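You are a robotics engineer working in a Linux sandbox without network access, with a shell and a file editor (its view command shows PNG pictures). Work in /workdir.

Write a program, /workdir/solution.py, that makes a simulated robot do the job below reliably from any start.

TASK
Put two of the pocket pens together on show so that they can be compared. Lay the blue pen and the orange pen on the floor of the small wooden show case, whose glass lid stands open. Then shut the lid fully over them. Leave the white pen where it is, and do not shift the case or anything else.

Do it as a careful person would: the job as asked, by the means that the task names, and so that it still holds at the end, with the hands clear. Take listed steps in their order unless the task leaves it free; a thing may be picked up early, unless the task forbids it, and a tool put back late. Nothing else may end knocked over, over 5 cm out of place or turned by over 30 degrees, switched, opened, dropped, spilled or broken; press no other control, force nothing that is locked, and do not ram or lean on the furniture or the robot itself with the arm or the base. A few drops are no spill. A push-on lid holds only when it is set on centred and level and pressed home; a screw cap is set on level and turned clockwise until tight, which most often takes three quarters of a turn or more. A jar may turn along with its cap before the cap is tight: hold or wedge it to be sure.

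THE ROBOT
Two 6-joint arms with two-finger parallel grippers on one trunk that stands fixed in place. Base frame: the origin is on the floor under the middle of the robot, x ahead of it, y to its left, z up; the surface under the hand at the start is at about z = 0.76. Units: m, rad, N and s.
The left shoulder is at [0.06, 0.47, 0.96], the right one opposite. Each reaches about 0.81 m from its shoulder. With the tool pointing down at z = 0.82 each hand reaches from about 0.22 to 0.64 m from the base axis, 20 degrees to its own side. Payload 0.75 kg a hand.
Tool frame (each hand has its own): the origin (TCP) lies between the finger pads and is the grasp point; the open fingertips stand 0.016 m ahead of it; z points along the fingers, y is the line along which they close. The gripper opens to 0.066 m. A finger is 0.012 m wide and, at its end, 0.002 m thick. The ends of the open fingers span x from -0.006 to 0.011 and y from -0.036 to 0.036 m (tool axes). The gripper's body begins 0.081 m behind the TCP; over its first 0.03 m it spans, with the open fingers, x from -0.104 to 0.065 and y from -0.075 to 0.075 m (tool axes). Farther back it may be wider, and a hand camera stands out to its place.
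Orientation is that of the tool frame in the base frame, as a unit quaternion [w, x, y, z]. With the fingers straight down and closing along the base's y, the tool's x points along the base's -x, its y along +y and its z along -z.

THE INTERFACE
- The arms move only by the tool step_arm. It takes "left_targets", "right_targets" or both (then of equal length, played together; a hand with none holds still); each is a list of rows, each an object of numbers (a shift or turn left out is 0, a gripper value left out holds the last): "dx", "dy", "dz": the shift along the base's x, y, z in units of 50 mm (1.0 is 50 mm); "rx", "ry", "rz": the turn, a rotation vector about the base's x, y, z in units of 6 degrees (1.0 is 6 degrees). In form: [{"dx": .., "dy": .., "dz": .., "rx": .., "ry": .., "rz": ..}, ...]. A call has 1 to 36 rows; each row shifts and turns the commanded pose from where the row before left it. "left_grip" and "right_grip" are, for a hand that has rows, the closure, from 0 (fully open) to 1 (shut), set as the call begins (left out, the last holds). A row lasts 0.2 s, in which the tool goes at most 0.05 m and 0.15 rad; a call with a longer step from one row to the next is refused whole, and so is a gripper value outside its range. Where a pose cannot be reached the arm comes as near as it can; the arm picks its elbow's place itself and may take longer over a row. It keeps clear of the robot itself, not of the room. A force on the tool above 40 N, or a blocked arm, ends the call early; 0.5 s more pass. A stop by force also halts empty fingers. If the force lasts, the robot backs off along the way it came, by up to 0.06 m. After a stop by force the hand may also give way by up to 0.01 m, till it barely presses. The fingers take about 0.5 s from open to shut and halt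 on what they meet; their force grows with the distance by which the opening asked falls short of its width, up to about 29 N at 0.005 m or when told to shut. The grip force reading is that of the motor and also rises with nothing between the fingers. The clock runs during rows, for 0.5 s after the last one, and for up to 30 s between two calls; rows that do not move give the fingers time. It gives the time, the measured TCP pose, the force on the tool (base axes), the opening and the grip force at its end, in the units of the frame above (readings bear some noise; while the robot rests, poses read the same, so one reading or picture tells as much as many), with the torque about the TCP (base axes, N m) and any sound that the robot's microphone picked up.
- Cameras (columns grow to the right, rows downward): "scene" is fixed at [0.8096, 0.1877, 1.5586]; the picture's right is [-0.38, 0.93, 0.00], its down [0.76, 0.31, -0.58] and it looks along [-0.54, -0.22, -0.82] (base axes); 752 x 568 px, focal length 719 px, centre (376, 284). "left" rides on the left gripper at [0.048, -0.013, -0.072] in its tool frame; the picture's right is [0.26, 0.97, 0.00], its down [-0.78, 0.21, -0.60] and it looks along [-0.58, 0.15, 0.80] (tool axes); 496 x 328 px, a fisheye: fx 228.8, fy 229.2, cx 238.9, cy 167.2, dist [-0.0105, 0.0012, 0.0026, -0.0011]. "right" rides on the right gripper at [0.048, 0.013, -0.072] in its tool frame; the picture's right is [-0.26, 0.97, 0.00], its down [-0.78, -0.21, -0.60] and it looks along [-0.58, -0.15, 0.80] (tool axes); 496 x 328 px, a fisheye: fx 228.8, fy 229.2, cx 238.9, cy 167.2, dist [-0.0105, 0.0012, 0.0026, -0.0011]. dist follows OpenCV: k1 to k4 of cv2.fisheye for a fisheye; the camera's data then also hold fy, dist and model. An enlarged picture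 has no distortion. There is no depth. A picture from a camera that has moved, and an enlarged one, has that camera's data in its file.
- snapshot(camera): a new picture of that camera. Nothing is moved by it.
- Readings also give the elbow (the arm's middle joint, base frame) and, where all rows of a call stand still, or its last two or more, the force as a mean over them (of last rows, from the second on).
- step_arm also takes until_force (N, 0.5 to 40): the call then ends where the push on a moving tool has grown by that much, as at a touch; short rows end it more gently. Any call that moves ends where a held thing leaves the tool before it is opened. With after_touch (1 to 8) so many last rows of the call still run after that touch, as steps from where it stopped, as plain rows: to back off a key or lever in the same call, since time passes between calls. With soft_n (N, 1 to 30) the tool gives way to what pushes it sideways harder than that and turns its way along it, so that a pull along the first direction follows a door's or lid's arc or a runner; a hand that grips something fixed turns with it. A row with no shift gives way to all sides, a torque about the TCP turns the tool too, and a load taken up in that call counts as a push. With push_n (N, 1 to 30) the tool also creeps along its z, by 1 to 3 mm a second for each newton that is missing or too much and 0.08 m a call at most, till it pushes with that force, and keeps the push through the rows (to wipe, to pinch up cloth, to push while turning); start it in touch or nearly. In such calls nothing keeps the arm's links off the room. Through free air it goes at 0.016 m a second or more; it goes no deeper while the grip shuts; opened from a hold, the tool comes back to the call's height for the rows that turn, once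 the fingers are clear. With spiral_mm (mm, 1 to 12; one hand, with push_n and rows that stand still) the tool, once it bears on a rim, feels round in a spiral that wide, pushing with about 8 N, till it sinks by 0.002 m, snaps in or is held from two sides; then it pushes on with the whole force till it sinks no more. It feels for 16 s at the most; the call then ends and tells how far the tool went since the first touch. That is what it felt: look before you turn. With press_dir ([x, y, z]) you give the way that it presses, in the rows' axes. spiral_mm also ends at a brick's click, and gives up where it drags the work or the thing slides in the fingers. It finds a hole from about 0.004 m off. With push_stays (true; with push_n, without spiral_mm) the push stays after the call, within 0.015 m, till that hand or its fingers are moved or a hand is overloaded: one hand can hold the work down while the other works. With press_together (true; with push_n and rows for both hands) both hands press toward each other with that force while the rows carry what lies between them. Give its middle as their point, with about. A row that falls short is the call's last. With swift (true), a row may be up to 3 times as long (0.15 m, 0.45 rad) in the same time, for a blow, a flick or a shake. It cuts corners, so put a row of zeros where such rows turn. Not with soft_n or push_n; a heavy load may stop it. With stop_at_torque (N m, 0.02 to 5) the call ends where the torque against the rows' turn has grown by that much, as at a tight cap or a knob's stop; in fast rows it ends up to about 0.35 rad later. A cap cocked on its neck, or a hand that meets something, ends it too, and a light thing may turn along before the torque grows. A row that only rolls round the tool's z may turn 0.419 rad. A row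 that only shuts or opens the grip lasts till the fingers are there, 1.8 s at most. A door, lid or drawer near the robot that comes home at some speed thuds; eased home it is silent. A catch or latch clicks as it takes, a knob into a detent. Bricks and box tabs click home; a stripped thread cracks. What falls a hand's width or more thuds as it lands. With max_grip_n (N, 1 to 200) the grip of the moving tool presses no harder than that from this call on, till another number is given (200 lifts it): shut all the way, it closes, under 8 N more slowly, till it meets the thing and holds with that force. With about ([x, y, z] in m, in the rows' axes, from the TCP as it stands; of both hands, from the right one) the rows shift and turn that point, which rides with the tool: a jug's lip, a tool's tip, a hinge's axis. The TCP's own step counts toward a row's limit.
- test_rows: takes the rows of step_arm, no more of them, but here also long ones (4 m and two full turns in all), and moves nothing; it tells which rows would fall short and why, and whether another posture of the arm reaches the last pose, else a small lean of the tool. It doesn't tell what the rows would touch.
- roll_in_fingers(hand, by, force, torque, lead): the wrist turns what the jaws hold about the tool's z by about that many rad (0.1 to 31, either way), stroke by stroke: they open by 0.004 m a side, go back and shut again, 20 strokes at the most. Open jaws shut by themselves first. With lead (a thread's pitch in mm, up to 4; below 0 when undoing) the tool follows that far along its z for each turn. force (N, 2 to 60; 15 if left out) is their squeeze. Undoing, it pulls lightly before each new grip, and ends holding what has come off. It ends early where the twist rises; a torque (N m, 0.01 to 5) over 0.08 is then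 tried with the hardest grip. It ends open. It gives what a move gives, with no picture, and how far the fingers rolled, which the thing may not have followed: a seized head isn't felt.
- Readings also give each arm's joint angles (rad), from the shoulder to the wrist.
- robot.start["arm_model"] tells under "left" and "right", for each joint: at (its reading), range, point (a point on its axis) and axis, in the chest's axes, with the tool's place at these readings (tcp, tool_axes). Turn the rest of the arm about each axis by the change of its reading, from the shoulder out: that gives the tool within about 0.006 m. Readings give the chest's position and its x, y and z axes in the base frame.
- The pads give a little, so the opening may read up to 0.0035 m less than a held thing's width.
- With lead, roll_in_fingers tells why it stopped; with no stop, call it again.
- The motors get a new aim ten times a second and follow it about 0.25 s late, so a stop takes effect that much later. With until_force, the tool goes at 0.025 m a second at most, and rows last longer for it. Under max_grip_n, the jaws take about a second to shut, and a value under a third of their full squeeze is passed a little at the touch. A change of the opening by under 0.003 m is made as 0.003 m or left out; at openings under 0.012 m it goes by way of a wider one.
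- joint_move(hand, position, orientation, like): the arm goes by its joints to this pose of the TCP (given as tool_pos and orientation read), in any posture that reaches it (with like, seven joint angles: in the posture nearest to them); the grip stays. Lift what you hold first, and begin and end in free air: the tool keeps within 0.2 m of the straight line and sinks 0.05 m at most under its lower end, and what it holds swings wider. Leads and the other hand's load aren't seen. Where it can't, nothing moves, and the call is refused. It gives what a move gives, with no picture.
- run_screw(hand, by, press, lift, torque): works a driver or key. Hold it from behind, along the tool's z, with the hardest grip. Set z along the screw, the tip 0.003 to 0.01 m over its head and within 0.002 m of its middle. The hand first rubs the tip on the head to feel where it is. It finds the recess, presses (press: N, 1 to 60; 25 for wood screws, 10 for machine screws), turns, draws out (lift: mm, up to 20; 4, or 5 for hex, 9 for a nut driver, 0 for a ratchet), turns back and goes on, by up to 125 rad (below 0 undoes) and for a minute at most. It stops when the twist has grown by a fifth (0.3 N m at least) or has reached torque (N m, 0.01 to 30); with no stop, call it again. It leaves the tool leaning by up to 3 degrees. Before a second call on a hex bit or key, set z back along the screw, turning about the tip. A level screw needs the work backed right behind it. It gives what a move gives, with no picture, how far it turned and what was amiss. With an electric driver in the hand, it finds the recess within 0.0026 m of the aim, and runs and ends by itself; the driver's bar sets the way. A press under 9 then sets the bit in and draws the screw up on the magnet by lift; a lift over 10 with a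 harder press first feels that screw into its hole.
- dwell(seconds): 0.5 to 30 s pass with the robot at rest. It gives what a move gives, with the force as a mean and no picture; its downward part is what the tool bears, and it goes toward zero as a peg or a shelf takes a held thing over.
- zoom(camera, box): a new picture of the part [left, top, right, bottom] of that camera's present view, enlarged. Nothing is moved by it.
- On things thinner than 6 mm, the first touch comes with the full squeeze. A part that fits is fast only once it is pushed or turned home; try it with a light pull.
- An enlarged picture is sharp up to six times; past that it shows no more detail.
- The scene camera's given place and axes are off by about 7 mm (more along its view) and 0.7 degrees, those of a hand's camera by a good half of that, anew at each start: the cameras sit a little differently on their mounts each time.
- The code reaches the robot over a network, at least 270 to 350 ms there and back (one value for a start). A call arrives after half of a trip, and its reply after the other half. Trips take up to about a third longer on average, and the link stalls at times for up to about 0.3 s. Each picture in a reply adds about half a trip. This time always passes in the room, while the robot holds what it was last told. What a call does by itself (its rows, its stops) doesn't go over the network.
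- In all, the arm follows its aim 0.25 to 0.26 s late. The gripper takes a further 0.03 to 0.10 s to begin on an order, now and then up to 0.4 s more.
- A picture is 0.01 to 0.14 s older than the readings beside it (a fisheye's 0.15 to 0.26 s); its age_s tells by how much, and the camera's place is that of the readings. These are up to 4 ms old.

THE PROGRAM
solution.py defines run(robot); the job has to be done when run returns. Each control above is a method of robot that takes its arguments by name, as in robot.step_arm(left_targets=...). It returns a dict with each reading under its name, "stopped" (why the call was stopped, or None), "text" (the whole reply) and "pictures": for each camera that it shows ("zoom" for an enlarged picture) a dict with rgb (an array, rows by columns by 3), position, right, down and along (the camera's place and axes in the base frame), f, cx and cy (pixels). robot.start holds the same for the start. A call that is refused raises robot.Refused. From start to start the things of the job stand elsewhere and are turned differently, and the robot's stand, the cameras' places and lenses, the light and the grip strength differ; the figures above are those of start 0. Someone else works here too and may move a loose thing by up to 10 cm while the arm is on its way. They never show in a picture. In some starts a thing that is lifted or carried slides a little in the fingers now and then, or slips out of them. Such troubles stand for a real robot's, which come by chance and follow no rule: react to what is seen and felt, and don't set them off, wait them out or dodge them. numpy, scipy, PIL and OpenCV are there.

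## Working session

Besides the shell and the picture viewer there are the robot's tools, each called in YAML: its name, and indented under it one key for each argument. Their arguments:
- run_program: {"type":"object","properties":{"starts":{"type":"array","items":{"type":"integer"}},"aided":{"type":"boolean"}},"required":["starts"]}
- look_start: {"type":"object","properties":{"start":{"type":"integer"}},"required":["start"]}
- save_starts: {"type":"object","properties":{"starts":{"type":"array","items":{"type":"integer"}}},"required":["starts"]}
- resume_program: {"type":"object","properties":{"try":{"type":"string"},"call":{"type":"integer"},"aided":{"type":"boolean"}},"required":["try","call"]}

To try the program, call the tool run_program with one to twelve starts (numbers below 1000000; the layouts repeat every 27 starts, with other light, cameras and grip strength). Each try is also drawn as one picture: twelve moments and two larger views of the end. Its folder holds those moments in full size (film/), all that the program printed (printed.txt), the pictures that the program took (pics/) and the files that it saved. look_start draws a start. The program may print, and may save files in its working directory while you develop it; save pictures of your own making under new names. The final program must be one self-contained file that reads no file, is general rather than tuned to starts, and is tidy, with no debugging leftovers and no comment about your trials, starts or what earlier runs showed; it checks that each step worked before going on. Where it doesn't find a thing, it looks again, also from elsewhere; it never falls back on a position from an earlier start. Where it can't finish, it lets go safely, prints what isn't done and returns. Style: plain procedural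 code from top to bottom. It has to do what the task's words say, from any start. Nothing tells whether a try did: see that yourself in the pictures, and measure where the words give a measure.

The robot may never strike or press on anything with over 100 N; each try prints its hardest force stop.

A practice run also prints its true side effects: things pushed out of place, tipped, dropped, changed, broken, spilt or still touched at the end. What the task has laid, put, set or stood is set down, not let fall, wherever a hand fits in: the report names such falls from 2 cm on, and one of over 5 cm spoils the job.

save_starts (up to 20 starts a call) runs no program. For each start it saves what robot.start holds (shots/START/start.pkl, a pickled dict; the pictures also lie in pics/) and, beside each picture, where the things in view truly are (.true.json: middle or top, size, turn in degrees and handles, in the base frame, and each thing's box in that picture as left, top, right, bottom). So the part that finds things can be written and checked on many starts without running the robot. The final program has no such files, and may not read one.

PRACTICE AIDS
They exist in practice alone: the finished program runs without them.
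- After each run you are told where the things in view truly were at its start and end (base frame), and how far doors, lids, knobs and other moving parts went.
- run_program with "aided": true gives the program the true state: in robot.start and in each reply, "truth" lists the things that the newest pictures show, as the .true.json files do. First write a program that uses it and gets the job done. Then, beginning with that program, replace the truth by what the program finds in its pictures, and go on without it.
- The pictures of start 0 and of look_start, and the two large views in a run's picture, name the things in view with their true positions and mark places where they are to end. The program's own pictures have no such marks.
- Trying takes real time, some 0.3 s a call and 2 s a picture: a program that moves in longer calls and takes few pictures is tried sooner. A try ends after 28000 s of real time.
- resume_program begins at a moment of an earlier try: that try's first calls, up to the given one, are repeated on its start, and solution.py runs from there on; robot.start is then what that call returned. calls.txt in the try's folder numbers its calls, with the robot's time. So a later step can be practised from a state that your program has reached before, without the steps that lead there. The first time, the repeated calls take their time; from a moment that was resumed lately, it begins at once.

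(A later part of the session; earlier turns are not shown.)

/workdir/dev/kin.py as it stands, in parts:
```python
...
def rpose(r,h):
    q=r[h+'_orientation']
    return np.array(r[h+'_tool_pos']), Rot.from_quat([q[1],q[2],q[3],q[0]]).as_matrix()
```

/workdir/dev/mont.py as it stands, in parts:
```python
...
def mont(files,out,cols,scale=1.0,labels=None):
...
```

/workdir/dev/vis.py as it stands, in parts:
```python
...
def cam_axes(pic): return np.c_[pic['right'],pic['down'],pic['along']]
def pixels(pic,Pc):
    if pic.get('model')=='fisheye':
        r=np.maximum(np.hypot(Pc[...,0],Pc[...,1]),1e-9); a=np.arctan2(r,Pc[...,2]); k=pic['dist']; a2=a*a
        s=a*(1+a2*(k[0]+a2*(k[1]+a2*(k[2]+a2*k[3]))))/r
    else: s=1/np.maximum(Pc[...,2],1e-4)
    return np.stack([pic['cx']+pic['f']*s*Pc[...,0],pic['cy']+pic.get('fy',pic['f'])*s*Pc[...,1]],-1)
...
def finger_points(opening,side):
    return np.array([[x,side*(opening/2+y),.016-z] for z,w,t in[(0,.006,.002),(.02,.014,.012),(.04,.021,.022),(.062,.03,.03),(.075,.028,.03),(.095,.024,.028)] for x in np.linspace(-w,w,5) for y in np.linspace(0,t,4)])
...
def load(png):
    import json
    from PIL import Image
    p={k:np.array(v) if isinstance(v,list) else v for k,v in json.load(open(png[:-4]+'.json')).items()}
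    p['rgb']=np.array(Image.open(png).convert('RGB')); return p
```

View /workdir/dev/m1.png

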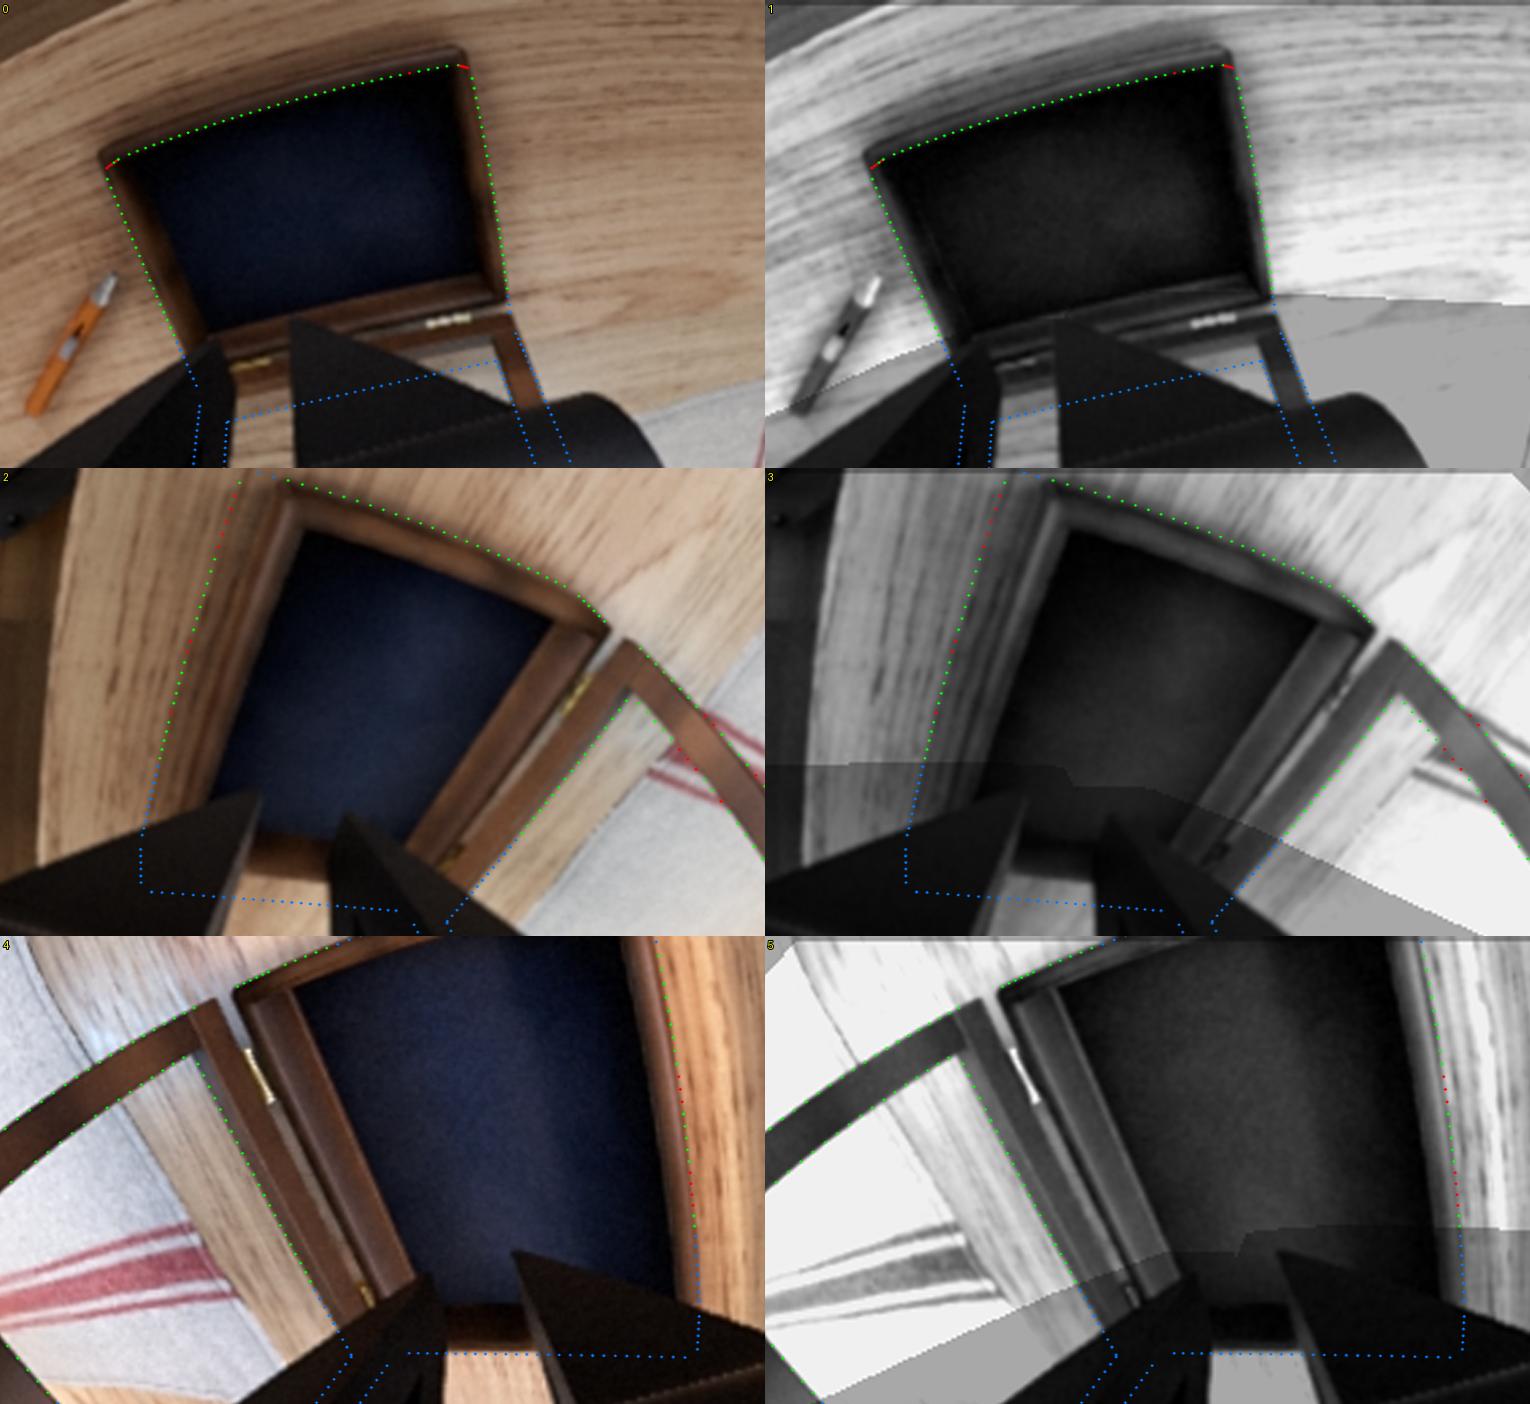

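```bash
cd /workdir/dev; cat > t4.py <<'E'
import pickle,sys; from vis import *; from kin import rpose; from mont import mont
ims=[]
for h in ['left','right']:
    acc=[]
    for i in range(40):
        s=pickle.load(open(f'../shots/{i}/start.pkl','rb')); pic=s['pictures'][h]; p,R=rpose(s,h)
        if i<3: print(h,((pic['position']-p)@R).round(4),(R.T@cam_axes(pic)).T.round(3).tolist(),pic['f'],pic['cx'],pic['cy'],pic['dist'])
        acc.append(pic['rgb'].astype(float))
        if i in(1,4,7):
            im=cv2.resize(pic['rgb'],None,fx=3,fy=3,interpolation=cv2.INTER_CUBIC); im=(255*(im/255)**.6).astype(np.uint8)
            for side in(-1,1):
                F=finger_points(.066,side)[:60]
                for u in pixels(pic,(F@R.T+p-pic['position'])@cam_axes(pic)): cv2.circle(im,tuple(((u+.5)*3).astype(int).tolist()),2,(0,255,0),-1)
            ims.append(im[240:720,240:1260])
    ims.append(cv2.resize(np.mean(acc,0).astype(np.uint8),None,fx=3,fy=3,interpolation=cv2.INTER_CUBIC)[240:720,240:1260])
mont([ims[k] for k in(0,4,1,5,2,6,3,7)],'m1.png',2,.7)
E
python3 t4.py
```

```text
left [ 0.0481 -0.0126 -0.0721] [[0.255, 0.967, -0.001], [-0.777, 0.205, -0.595], [-0.575, 0.153, 0.804]] 228.8 238.9 167.2 [-0.0105  0.0012  0.0026 -0.0011]
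left [ 0.0479 -0.013  -0.0722] [[0.255, 0.967, -0.001], [-0.777, 0.204, -0.596], [-0.576, 0.153, 0.803]] 228.8 238.9 167.2 [-0.0105  0.0012  0.0026 -0.0011]
left [ 0.0483 -0.0132 -0.0723] [[0.257, 0.966, -0.001], [-0.776, 0.206, -0.597], [-0.576, 0.155, 0.803]] 228.8 238.9 167.2 [-0.0105  0.0012  0.0026 -0.0011]
right [ 0.0477  0.0131 -0.0714] [[-0.259, 0.966, -0.001], [-0.776, -0.208, -0.596], [-0.576, -0.154, 0.803]] 228.8 238.9 167.2 [-0.0105  0.0012  0.0026 -0.0011]
right [ 0.0478  0.0126 -0.0716] [[-0.256, 0.967, -0.0], [-0.775, -0.205, -0.597], [-0.578, -0.153, 0.802]] 228.8 238.9 167.2 [-0.0105  0.0012  0.0026 -0.0011]
right [ 0.0487  0.0124 -0.0718] [[-0.255, 0.967, -0.001], [-0.776, -0.205, -0.597], [-0.577, -0.151, 0.802]] 228.8 238.9 167.2 [-0.0105  0.0012  0.0026 -0.0011]
```

View /workdir/dev/m1.png

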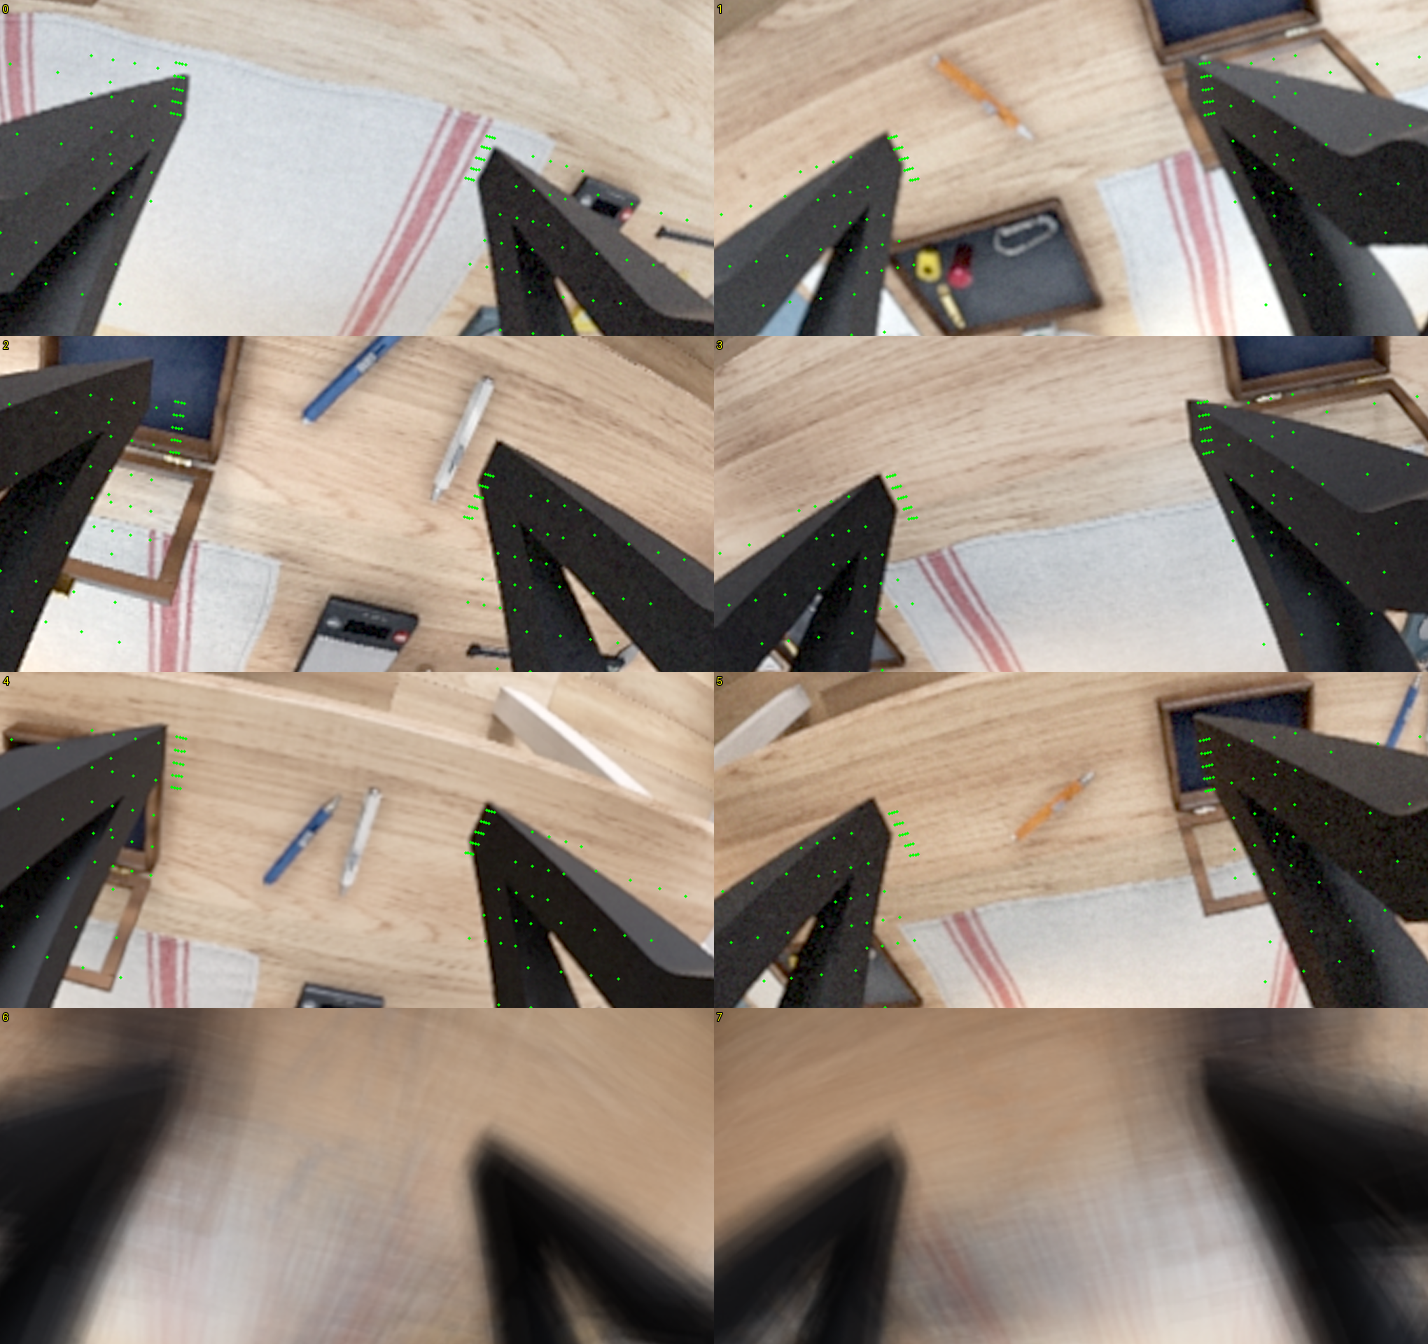

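```bash
cd /workdir/dev; cat > vis.py <<'E'
import numpy as np, cv2
from scipy.spatial.transform import Rotation as Rot
from scipy.ndimage import map_coordinates
TABLE=0.76
G=dict(hx=.0557,hy=.073,top=.0245,L0=.0015,L1=.1137,t0=.0008,t1=.0078,ly=.073,fw=.0112,ix=.047,iy=.064,itop=.0245,fl=.006)
FG=dict(x0=0.,w0=.0045,t0=.002,z0=.016,w1=.019,t1=.021,y1=.001)
def rot(v): return Rot.from_rotvec(v).as_matrix()
def rz(a): return rot([0,0,a])
def unit(v): return v/np.linalg.norm(v,axis=-1,keepdims=True)
def cam_axes(pic): return np.c_[pic['right'],pic['down'],pic['along']]
def pixels(pic,Pc):
    if pic.get('model')=='fisheye':
        r=np.maximum(np.hypot(Pc[...,0],Pc[...,1]),1e-9); a=np.arctan2(r,Pc[...,2]); k=pic['dist']; a2=np.minimum(a,1.4)**2
        s=a*(1+a2*(k[0]+a2*(k[1]+a2*(k[2]+a2*k[3]))))/r
    else: s=1/np.maximum(Pc[...,2],1e-4)
    return np.stack([pic['cx']+pic['f']*s*Pc[...,0],pic['cy']+pic.get('fy',pic['f'])*s*Pc[...,1]],-1)
def sample(img,uv):
    return map_coordinates(img,[uv[...,1],uv[...,0]],order=1,mode='nearest')
def lid_frame(angle):
    c,s=np.cos(angle),np.sin(angle)
    return np.array([.057,0,.026]),np.array([[-c,0,s],[0,-1,0],[s,0,c]]).T
def box(lo,hi,o=np.zeros(3),A=np.eye(3)):
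    lo,hi=np.array(lo),np.array(hi); return o+A@(lo+hi)/2,A,(hi-lo)/2
def lid_boxes(angle,G=G):
    L0,L1,ly,fw=G['L0'],G['L1'],G['ly'],G['fw']
    return [box([a0,b0,G['t0']],[a1,b1,G['t1']],*lid_frame(angle)) for a0,a1,b0,b1 in [(L0,L0+fw,-ly,ly),(L1-fw,L1,-ly,ly),(L0,L1,-ly,-ly+fw),(L0,L1,ly-fw,ly)]]
def body_box(G=G): return [box([-G['hx'],-G['hy'],0],[G['hx'],G['hy'],G['top']])]
def wall_boxes(G=G):
    x,y,X,Y,z,Z=G['ix'],G['iy'],G['hx'],G['hy'],G['fl'],G['itop']
    return [box([-X,-Y,z],[-x,Y,Z]),box([x,-Y,z],[X,Y,Z]),box([-X,-Y,z],[X,-y,Z]),box([-X,y,z],[X,Y,Z])]
def hits(boxes,eye,P):
    out=np.zeros(len(P),bool)
    for c,A,h in boxes:
        e=(eye-c)@A; d=(P-eye)@A; d[np.abs(d)<1e-9]=1e-9
        t0,t1=(-h-e)/d,(h-e)/d
        out|=np.minimum(t0,t1).max(1)<np.maximum(t0,t1).min(1)
    return out
def outline(boxes,eye,others=(),step=.004):
    P,D,K=[],[],[]
    for n,(c,A,h) in enumerate(boxes):
        e=(eye-c)@A
        for k in range(3):
            i,j=(k+1)%3,(k+2)%3
            for si in(-1,1):
                for sj in(-1,1):
                    if (si*e[i]>h[i])==(sj*e[j]>h[j]) or h[k]<.02: continue
                    p=np.zeros((int(2*h[k]/step),3)); p[:,k]=np.linspace(-h[k]+.005,h[k]-.005,len(p)); p[:,i]=si*h[i]; p[:,j]=sj*h[j]
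                    d=unit(np.cross(np.eye(3)[k],p-e)); d*=np.sign(d[:,i]*si+d[:,j]*sj)[:,None]
                    P.append(c+p@A.T); D.append(d@A.T); K.append(np.c_[np.full(len(p),n),p/h])
    P,D,K=np.vstack(P),np.vstack(D),np.vstack(K); every=boxes+list(others)
    free=~hits(every,eye,P+.002*D)&~hits(every,eye,P+.005*D)
    return P[free],D[free],K[free]
def case_edges(eye,angle,G=G):
    lid=lid_boxes(angle,G)
    P,D,K=outline(body_box(G)+lid,eye); k=(P[:,0]>-.055)&(P[:,2]>.001)
    Q,E,L=outline(wall_boxes(G),eye,lid); j=(np.abs(Q[:,0])<G['ix']+1e-4)&(np.abs(Q[:,1])<G['iy']+1e-4); L[:,0]+=5
    return np.r_[P[k],Q[j]],np.r_[D[k],E[j]],np.r_[np.zeros(k.sum(),int),np.ones(j.sum(),int)],np.r_[K[k],L[j]]
def finger_edges(eye,opening,F=FG):
    P,D=[],[]
    for s in(-1,1):
        y=opening/2; z=F['z0']
        c=np.array([[F['w1'],y+F['t1'],z-.04],[F['w0'],y+F['t0'],z],[F['w0'],y,z],[-F['w0'],y,z],[-F['w1'],y+F['y1'],z-.04]])*[1,s,1]+[F['x0'],0,0]
        for a,b,n in[(0,1,14),(2,3,5),(3,4,10)]:
            p=c[a]+np.linspace(.15 if a==2 else .06,.85 if a==2 else .94,n)[:,None]*(c[b]-c[a]); d=unit(np.cross(c[b]-c[a],p-eye))
            P.append(p); D.append(d*np.sign(((p-[0,s*(y+.005),-.01])*d).sum(1))[:,None])
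    P,D=np.vstack(P),np.vstack(D)
    return P,D,np.zeros(len(P),int),None
def finger_points(opening,side):
    return np.array([[x,side*(opening/2+y),.016-z] for z,w,t in[(0,.005,.002),(.02,.012,.012),(.04,.019,.021),(.062,.029,.029),(.075,.027,.029),(.095,.022,.027)] for x in np.linspace(-w,w,5) for y in np.linspace(0,t,4)])
def valid_mask(pic,mount=None,opening=None):
    h,w=pic['rgb'].shape[:2]; m=np.ones((h,w),np.uint8)
    if mount is not None:
        C,c=mount
        for side in(-1,1):
            F=finger_points(opening,side)
            for i in range(5):
                uv=pixels(pic,(F[20*i:20*i+40]-c)@C)
                cv2.fillConvexPoly(m,cv2.convexHull(np.round(uv).astype(np.int32)),0)
        m=cv2.erode(m,np.ones((9,9),np.uint8))
    if pic.get('model')=='fisheye':
        v,u=np.mgrid[:h,:w]; m[np.hypot(u-pic['cx'],v-pic['cy'])>1.03*pic['f']]=0
    m[:2]=m[-2:]=0; m[:,:2]=m[:,-2:]=0
    return m.astype(np.float32)
def wood_colour(pic,mask,C,c):
    g=np.linspace(-1,1,25); P=np.stack(np.meshgrid(g*.09,g*.22,[0]),-1).reshape(-1,3)
    P=P[(np.abs(P[:,1])>.09)|(P[:,0]<-.06)]
    uv=pixels(pic,(P-c)@C); uv=np.round(uv[sample(mask,uv)>.99]).astype(int)
    col=pic['rgb'][uv[:,1],uv[:,0]].astype(float) if len(uv)>30 else pic['rgb'][mask>0].astype(float)
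    lum=col.sum(1); lo,hi=np.percentile(lum,[45,85])
    return col[(lum>=lo)&(lum<=hi)].mean(0)
def case_images(pic,wood):
    rel=cv2.GaussianBlur(pic['rgb'].astype(np.float32),(0,0),.6)/wood.astype(np.float32)
    felt=np.clip(1.3*(.5*np.sqrt(rel[...,2])-np.sqrt(rel[...,0])),-.5,0)+.5
    return [np.clip(rel[...,1:].min(2),0,1.),felt]
def read(images,kind,uv):
    out=np.zeros(uv.shape[:-1])
    for k,img in enumerate(images): out[kind==k]=sample(img,uv[kind==k])
    return out
def find_edges(images,kind,mask,uv,n,reach):
    s=np.arange(-reach-2,reach+2.01,.5); line=uv[:,None]+s[:,None]*n[:,None]
    v=read(images,kind,line); m=sample(mask,line)>.99; g=(v[:,6:]-v[:,:-6]); s=s[3:-3]; i=np.arange(len(uv))
    k=np.clip((g*np.exp(-.25*(s/reach)**2)*(v[:,:-6]<.6)*m[:,6:]*m[:,:-6]).argmax(1),1,len(s)-2)
    k=np.clip(k+np.stack([g[i,k-1],g[i,k],g[i,k+1]]).argmax(0)-1,1,len(s)-2)
    a,b,c=g[i,k-1],g[i,k],g[i,k+1]
    off=s[k]+.5*np.clip(.5*(a-c)/np.minimum(a-2*b+c,-1e-6),-1,1)
    seen=sample(mask,uv-2*n)*sample(mask,uv+2*n)>.99
    return off,seen&(b>.1),seen
def shift_search(pic,images,mask,edges,C,c,shifts,depth):
    P,D,kind,_=edges(c); Q=P[:,None]+shifts-c
    a,b=pixels(pic,(Q+depth*D[:,None])@C),pixels(pic,(Q-depth*D[:,None])@C); w=sample(mask,a)*sample(mask,b)
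    sc=(w*np.clip(read(images,kind,a)-read(images,kind,b),-.3,.5)).sum(0)/(w.sum(0)+.15*len(P))
    return sc.max(),shifts[sc.argmax()]
def refine(pic,images,mask,edges,C,c,C0,c0,sigma,reaches):
    prior=1/np.array(sigma)**2
    for reach in reaches:
        P,D,kind,K=edges(c); uv=pixels(pic,(P-c)@C); n=unit(pixels(pic,(P+1e-4*D-c)@C)-uv)
        off,ok,seen=find_edges(images,kind,mask,uv,n,reach)
        Jm=np.stack([((pixels(pic,(P@rot(d[3:]).T+d[:3]-c)@C)-uv)*n).sum(1)/1e-5 for d in 1e-5*np.eye(6)],1)
        Rn=C0@C.T; x0=np.r_[c0-Rn@c,Rot.from_matrix(Rn).as_rotvec()]; x=np.zeros(6)
        for s in (reach,reach/2,max(1.2,reach/3)):
            w=ok/(1+((off-Jm@x)/s)**2)**2/9
            H=(Jm.T*w)@Jm+np.diag(prior); x=np.linalg.solve(H,(Jm.T*w)@off-prior*x0)
        Rx=rot(x[3:]); C,c=Rx.T@C,Rx.T@(c-x[:3])
    res=off-Jm@x; good=ok&(np.abs(res)<1.5)
    return dict(C=C,c=c,good=good.sum(),seen=seen.sum(),rms=np.sqrt((res[good]**2).mean()) if good.any() else 9,uv=uv,n=n,off=off,ok=ok,g=good,sn=seen,K=K,res=res,J=Jm,H=H)
def grid(*axes): return np.stack(np.meshgrid(*axes,indexing='ij'),-1).reshape(-1,len(axes))
def fit_fingers(pic,C,c,opening,F=FG):
    lum=cv2.GaussianBlur(pic['rgb'].astype(np.float32).max(2),(0,0),.6); img=[np.clip(lum/np.percentile(lum[:200,100:400],70),0,1)]
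    mask=valid_mask(pic); edges=lambda e:finger_edges(e,opening,F); g=np.arange(-.012,.0121,.0015)
    sc,T=shift_search(pic,img,mask,edges,C,c,grid(g,g,g),.0012)
    return refine(pic,img,mask,edges,C,c-T,C,c,[.005]*3+[.004]*3,[5,4,3,3])
def fit_case(pic,mask,C,c,angle,span=.03,G=G):
    images=case_images(pic,wood_colour(pic,mask,C,c)); edges=lambda e:case_edges(e,angle,G); g=np.arange(-span,span+1e-6,.003); best=(-9,)
    for yaw in np.radians([-4,0,4]):
        sc,T=shift_search(pic,images,mask,edges,rz(yaw)@C,rz(yaw)@c,grid(g,g,[0]),.003)
        if sc>best[0]: best=(sc,rz(yaw)@C,rz(yaw)@c-T)
    _,C,c=best; scale=pic['f']/np.linalg.norm(c)
    f=refine(pic,images,mask,edges,C,c,C,c,[.012]*3+[.05]*3,[max(2.5,r*scale) for r in[.008,.008,.006,.004,.003,.002,.002]]); f['score']=best[0]
    return f
def draw(pic,f,s=2):
    im=cv2.resize(pic['rgb'],None,fx=s,fy=s,interpolation=cv2.INTER_CUBIC)
    for p,g,sn in zip(f['uv'],f['g'],f['sn']):
        cv2.circle(im,tuple(np.round(((p+.5)*s-.5)*8).astype(int).tolist()),8,(0,255,0) if g else (255,0,0) if sn else (0,120,255),-1,cv2.LINE_AA,3)
    return im
def load(png):
    import json
    from PIL import Image
    p={k:np.array(v) if isinstance(v,list) else v for k,v in json.load(open(png[:-4]+'.json')).items()}
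    p['rgb']=np.array(Image.open(png).convert('RGB')); return p
E
cat > t5.py <<'E'
import pickle,sys; from vis import *; from kin import rpose; from mont import mont
np.set_printoptions(suppress=True,linewidth=200,precision=2)
items=[]
for i in range(40):
    s=pickle.load(open(f'../shots/{i}/start.pkl','rb'))
    for h in['left','right']:
        pic=s['pictures'][h]; p,R=rpose(s,h); items.append((pic,R.T@cam_axes(pic),(pic['position']-p)@R))
names=list(FG)
for it in range(4):
    H=np.eye(len(names))/.004**2; b=np.zeros(len(names)); F=[]
    for pic,C,c in items:
        f=fit_fingers(pic,C,c,.066); F.append(f)
        if f['good']<.4*f['seen']: continue
        pts=lambda F_:pixels(pic,(finger_edges(f['c'],.066,F_)[0]-f['c'])@f['C']); u0=pts(FG)
        Jg=np.stack([((pts({**FG,n:FG[n]+1e-5})-u0)*f['n']).sum(1)/1e-5 for n in names],1)
        r=f['res']; w=f['ok']/(1+(r/2.5)**2)**2; Jm=f['J']; pr=1/np.array([.003]*3+[.004]*3)**2
        Rn=C@f['C'].T; x0=np.r_[c-Rn@f['c'],Rot.from_matrix(Rn).as_rotvec()]
        Hp=(Jm.T*w)@Jm+np.diag(pr); X=(Jg.T*w)@Jm
        H+=(Jg.T*w)@Jg-X@np.linalg.solve(Hp,X.T); b+=(Jg.T*w)@r-X@np.linalg.solve(Hp,(Jm.T*w)@r-pr*x0)
    d=np.linalg.solve(H,b)
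    for n,x in zip(names,d): FG[n]+=x
    off=np.array([f['c']-i[2] for f,i in zip(F,items)])*1e3
    print({n:round(float(FG[n])*1e3,1) for n in names},np.mean([f['good']/f['seen'] for f in F]).round(2),np.mean([f['rms'] for f in F]).round(2),off.mean(0),off.std(0))
print([int(f['good']) for f in F]); print(np.abs(off).max(0), off[0::2].mean(0), off[1::2].mean(0))
o=np.argsort([f['good'] for f in F])
mont([draw(items[k][0],F[k],2)[120:520,100:900] for k in list(o[:4])+[o[30],o[-1]]],'m1.png',2,.8)
E
time python3 t5.py
```

```text
{'x0': 1.5, 'w0': 4.5, 't0': 0.7, 'z0': 15.8, 'w1': 19.6, 't1': 17.8, 'y1': 2.2} 0.29 0.77 [-1.57  0.39  1.45] [2.84 3.09 3.29]
{'x0': 2.5, 'w0': 4.5, 't0': 2.0, 'z0': 15.9, 'w1': 19.8, 't1': 15.6, 'y1': 3.8} 0.34 0.75 [-0.77  0.26  1.21] [2.89 2.85 3.31]
{'x0': 2.2, 'w0': 4.3, 't0': 3.3, 'z0': 16.4, 'w1': 19.0, 't1': 11.6, 'y1': 4.0} 0.49 0.68 [0.03 0.61 1.2 ] [3.1  2.4  3.15]
{'x0': 2.5, 'w0': 4.3, 't0': 4.7, 'z0': 16.5, 'w1': 17.1, 't1': 11.8, 'y1': 3.2} 0.59 0.61 [-0.04  0.73  0.69] [3.05 2.37 3.36]
[26, 39, 42, 40, 40, 41, 27, 37, 26, 40, 44, 35, 32, 32, 37, 29, 39, 40, 40, 40, 40, 43, 29, 30, 25, 25, 28, 35, 29, 27, 29, 41, 43, 33, 27, 33, 34, 25, 36, 22, 32, 29, 33, 28, 34, 40, 40, 39, 39, 30, 40, 37, 27, 35, 27, 37, 43, 35, 37, 44, 29, 26, 29, 42, 31, 28, 33, 38, 42, 37, 42, 38, 45, 37, 38, 42, 27, 28, 35, 22]
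[9.1  8.23 9.05] [0.36 0.74 0.8 ] [-0.43  0.73  0.58]
real	0m22.415s
user	0m20.706s
sys	0m1.647s
```

View /workdir/dev/m1.png

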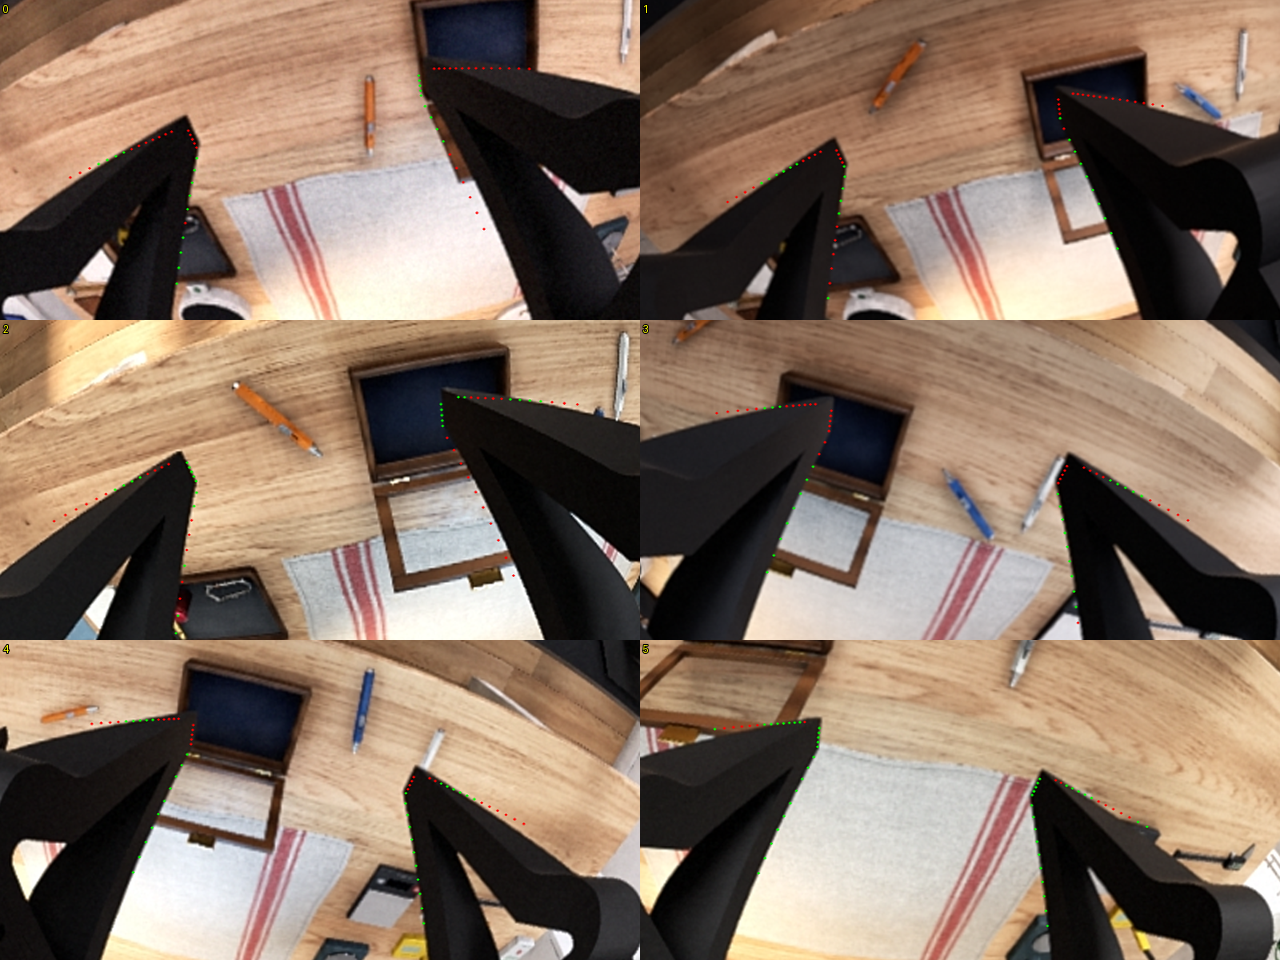

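```bash
cd /workdir/dev; python3 - <<'E'
s=open('vis.py').read()
s=s.replace("FG=dict(x0=0.,w0=.0045,t0=.002,z0=.016,w1=.019,t1=.021,y1=.001)","FG=dict(x0=0.001,w0=.0045,t0=.002,z0=.016,wa=.013,wb=.019,t1=.021,y1=.001,dz=0.)")
s=s.replace("[[F['w1'],y+F['t1'],z-.04],[F['w0'],y+F['t0'],z],[F['w0'],y,z],[-F['w0'],y,z],[-F['w1'],y+F['y1'],z-.04]]","[[F['wa'],y+F['t1'],z-.04],[F['w0'],y+F['t0'],z],[F['w0'],y,z],[-F['w0'],y,z+F['dz']],[-F['wb'],y+F['y1'],z-.04]]")
open('vis.py','w').write(s)
s=open('t5.py').read()
s=s.replace("range(4)","range(7)").replace("(r/2.5)","(r/max(1.5,6-it*1.5))").replace("<.4*f","<.25*f")
open('t5.py','w').write(s)
E
time python3 t5.py
```

```text
{'x0': 2.8, 'w0': 4.6, 't0': 3.2, 'z0': 17.3, 'wa': 12.8, 'wb': 19.5, 't1': 19.9, 'y1': 3.3, 'dz': 0.0} 0.63 0.64 [-2.2   0.42 -0.19] [3.07 2.54 3.24]
{'x0': 2.8, 'w0': 4.5, 't0': 4.5, 'z0': 17.0, 'wa': 13.2, 'wb': 20.0, 't1': 19.7, 'y1': 4.6, 'dz': -0.1} 0.83 0.52 [-0.51  0.77  0.97] [3.1  2.34 3.64]
{'x0': 2.7, 'w0': 4.5, 't0': 4.5, 'z0': 17.0, 'wa': 13.1, 'wb': 20.1, 't1': 20.1, 'y1': 4.7, 'dz': -0.0} 0.86 0.35 [-0.03  0.72  0.09] [3.18 2.4  3.82]
{'x0': 2.8, 'w0': 4.5, 't0': 4.2, 'z0': 16.9, 'wa': 13.1, 'wb': 20.1, 't1': 20.0, 'y1': 4.6, 'dz': 0.0} 0.86 0.35 [-0.    0.71  0.06] [3.2  2.42 3.83]
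{'x0': 2.8, 'w0': 4.6, 't0': 4.2, 'z0': 16.9, 'wa': 13.1, 'wb': 20.0, 't1': 20.0, 'y1': 4.6, 'dz': 0.0} 0.86 0.35 [-0.02  0.72  0.04] [3.19 2.41 3.82]
{'x0': 2.8, 'w0': 4.6, 't0': 4.1, 'z0': 16.9, 'wa': 13.1, 'wb': 20.0, 't1': 20.0, 'y1': 4.6, 'dz': 0.0} 0.86 0.35 [-0.01  0.72  0.02] [3.19 2.41 3.82]
{'x0': 2.8, 'w0': 4.6, 't0': 4.1, 'z0': 16.9, 'wa': 13.1, 'wb': 20.0, 't1': 20.0, 'y1': 4.6, 'dz': 0.0} 0.86 0.35 [-0.01  0.72  0.02] [3.19 2.41 3.82]
[39, 55, 54, 56, 57, 54, 40, 46, 46, 57, 58, 54, 56, 49, 50, 43, 57, 53, 57, 55, 58, 57, 47, 51, 44, 36, 37, 46, 46, 42, 47, 52, 57, 46, 46, 42, 41, 49, 58, 37, 51, 40, 50, 44, 51, 53, 58, 55, 57, 48, 58, 58, 44, 45, 35, 55, 56, 54, 56, 51, 43, 44, 49, 55, 46, 52, 48, 51, 48, 56, 56, 57, 54, 55, 57, 57, 44, 49, 45, 39]
[ 9.47  8.38 11.22] [0.43 0.62 0.03] [-0.45  0.82  0.01]
real	0m39.647s
user	0m36.629s
sys	0m2.908s
```

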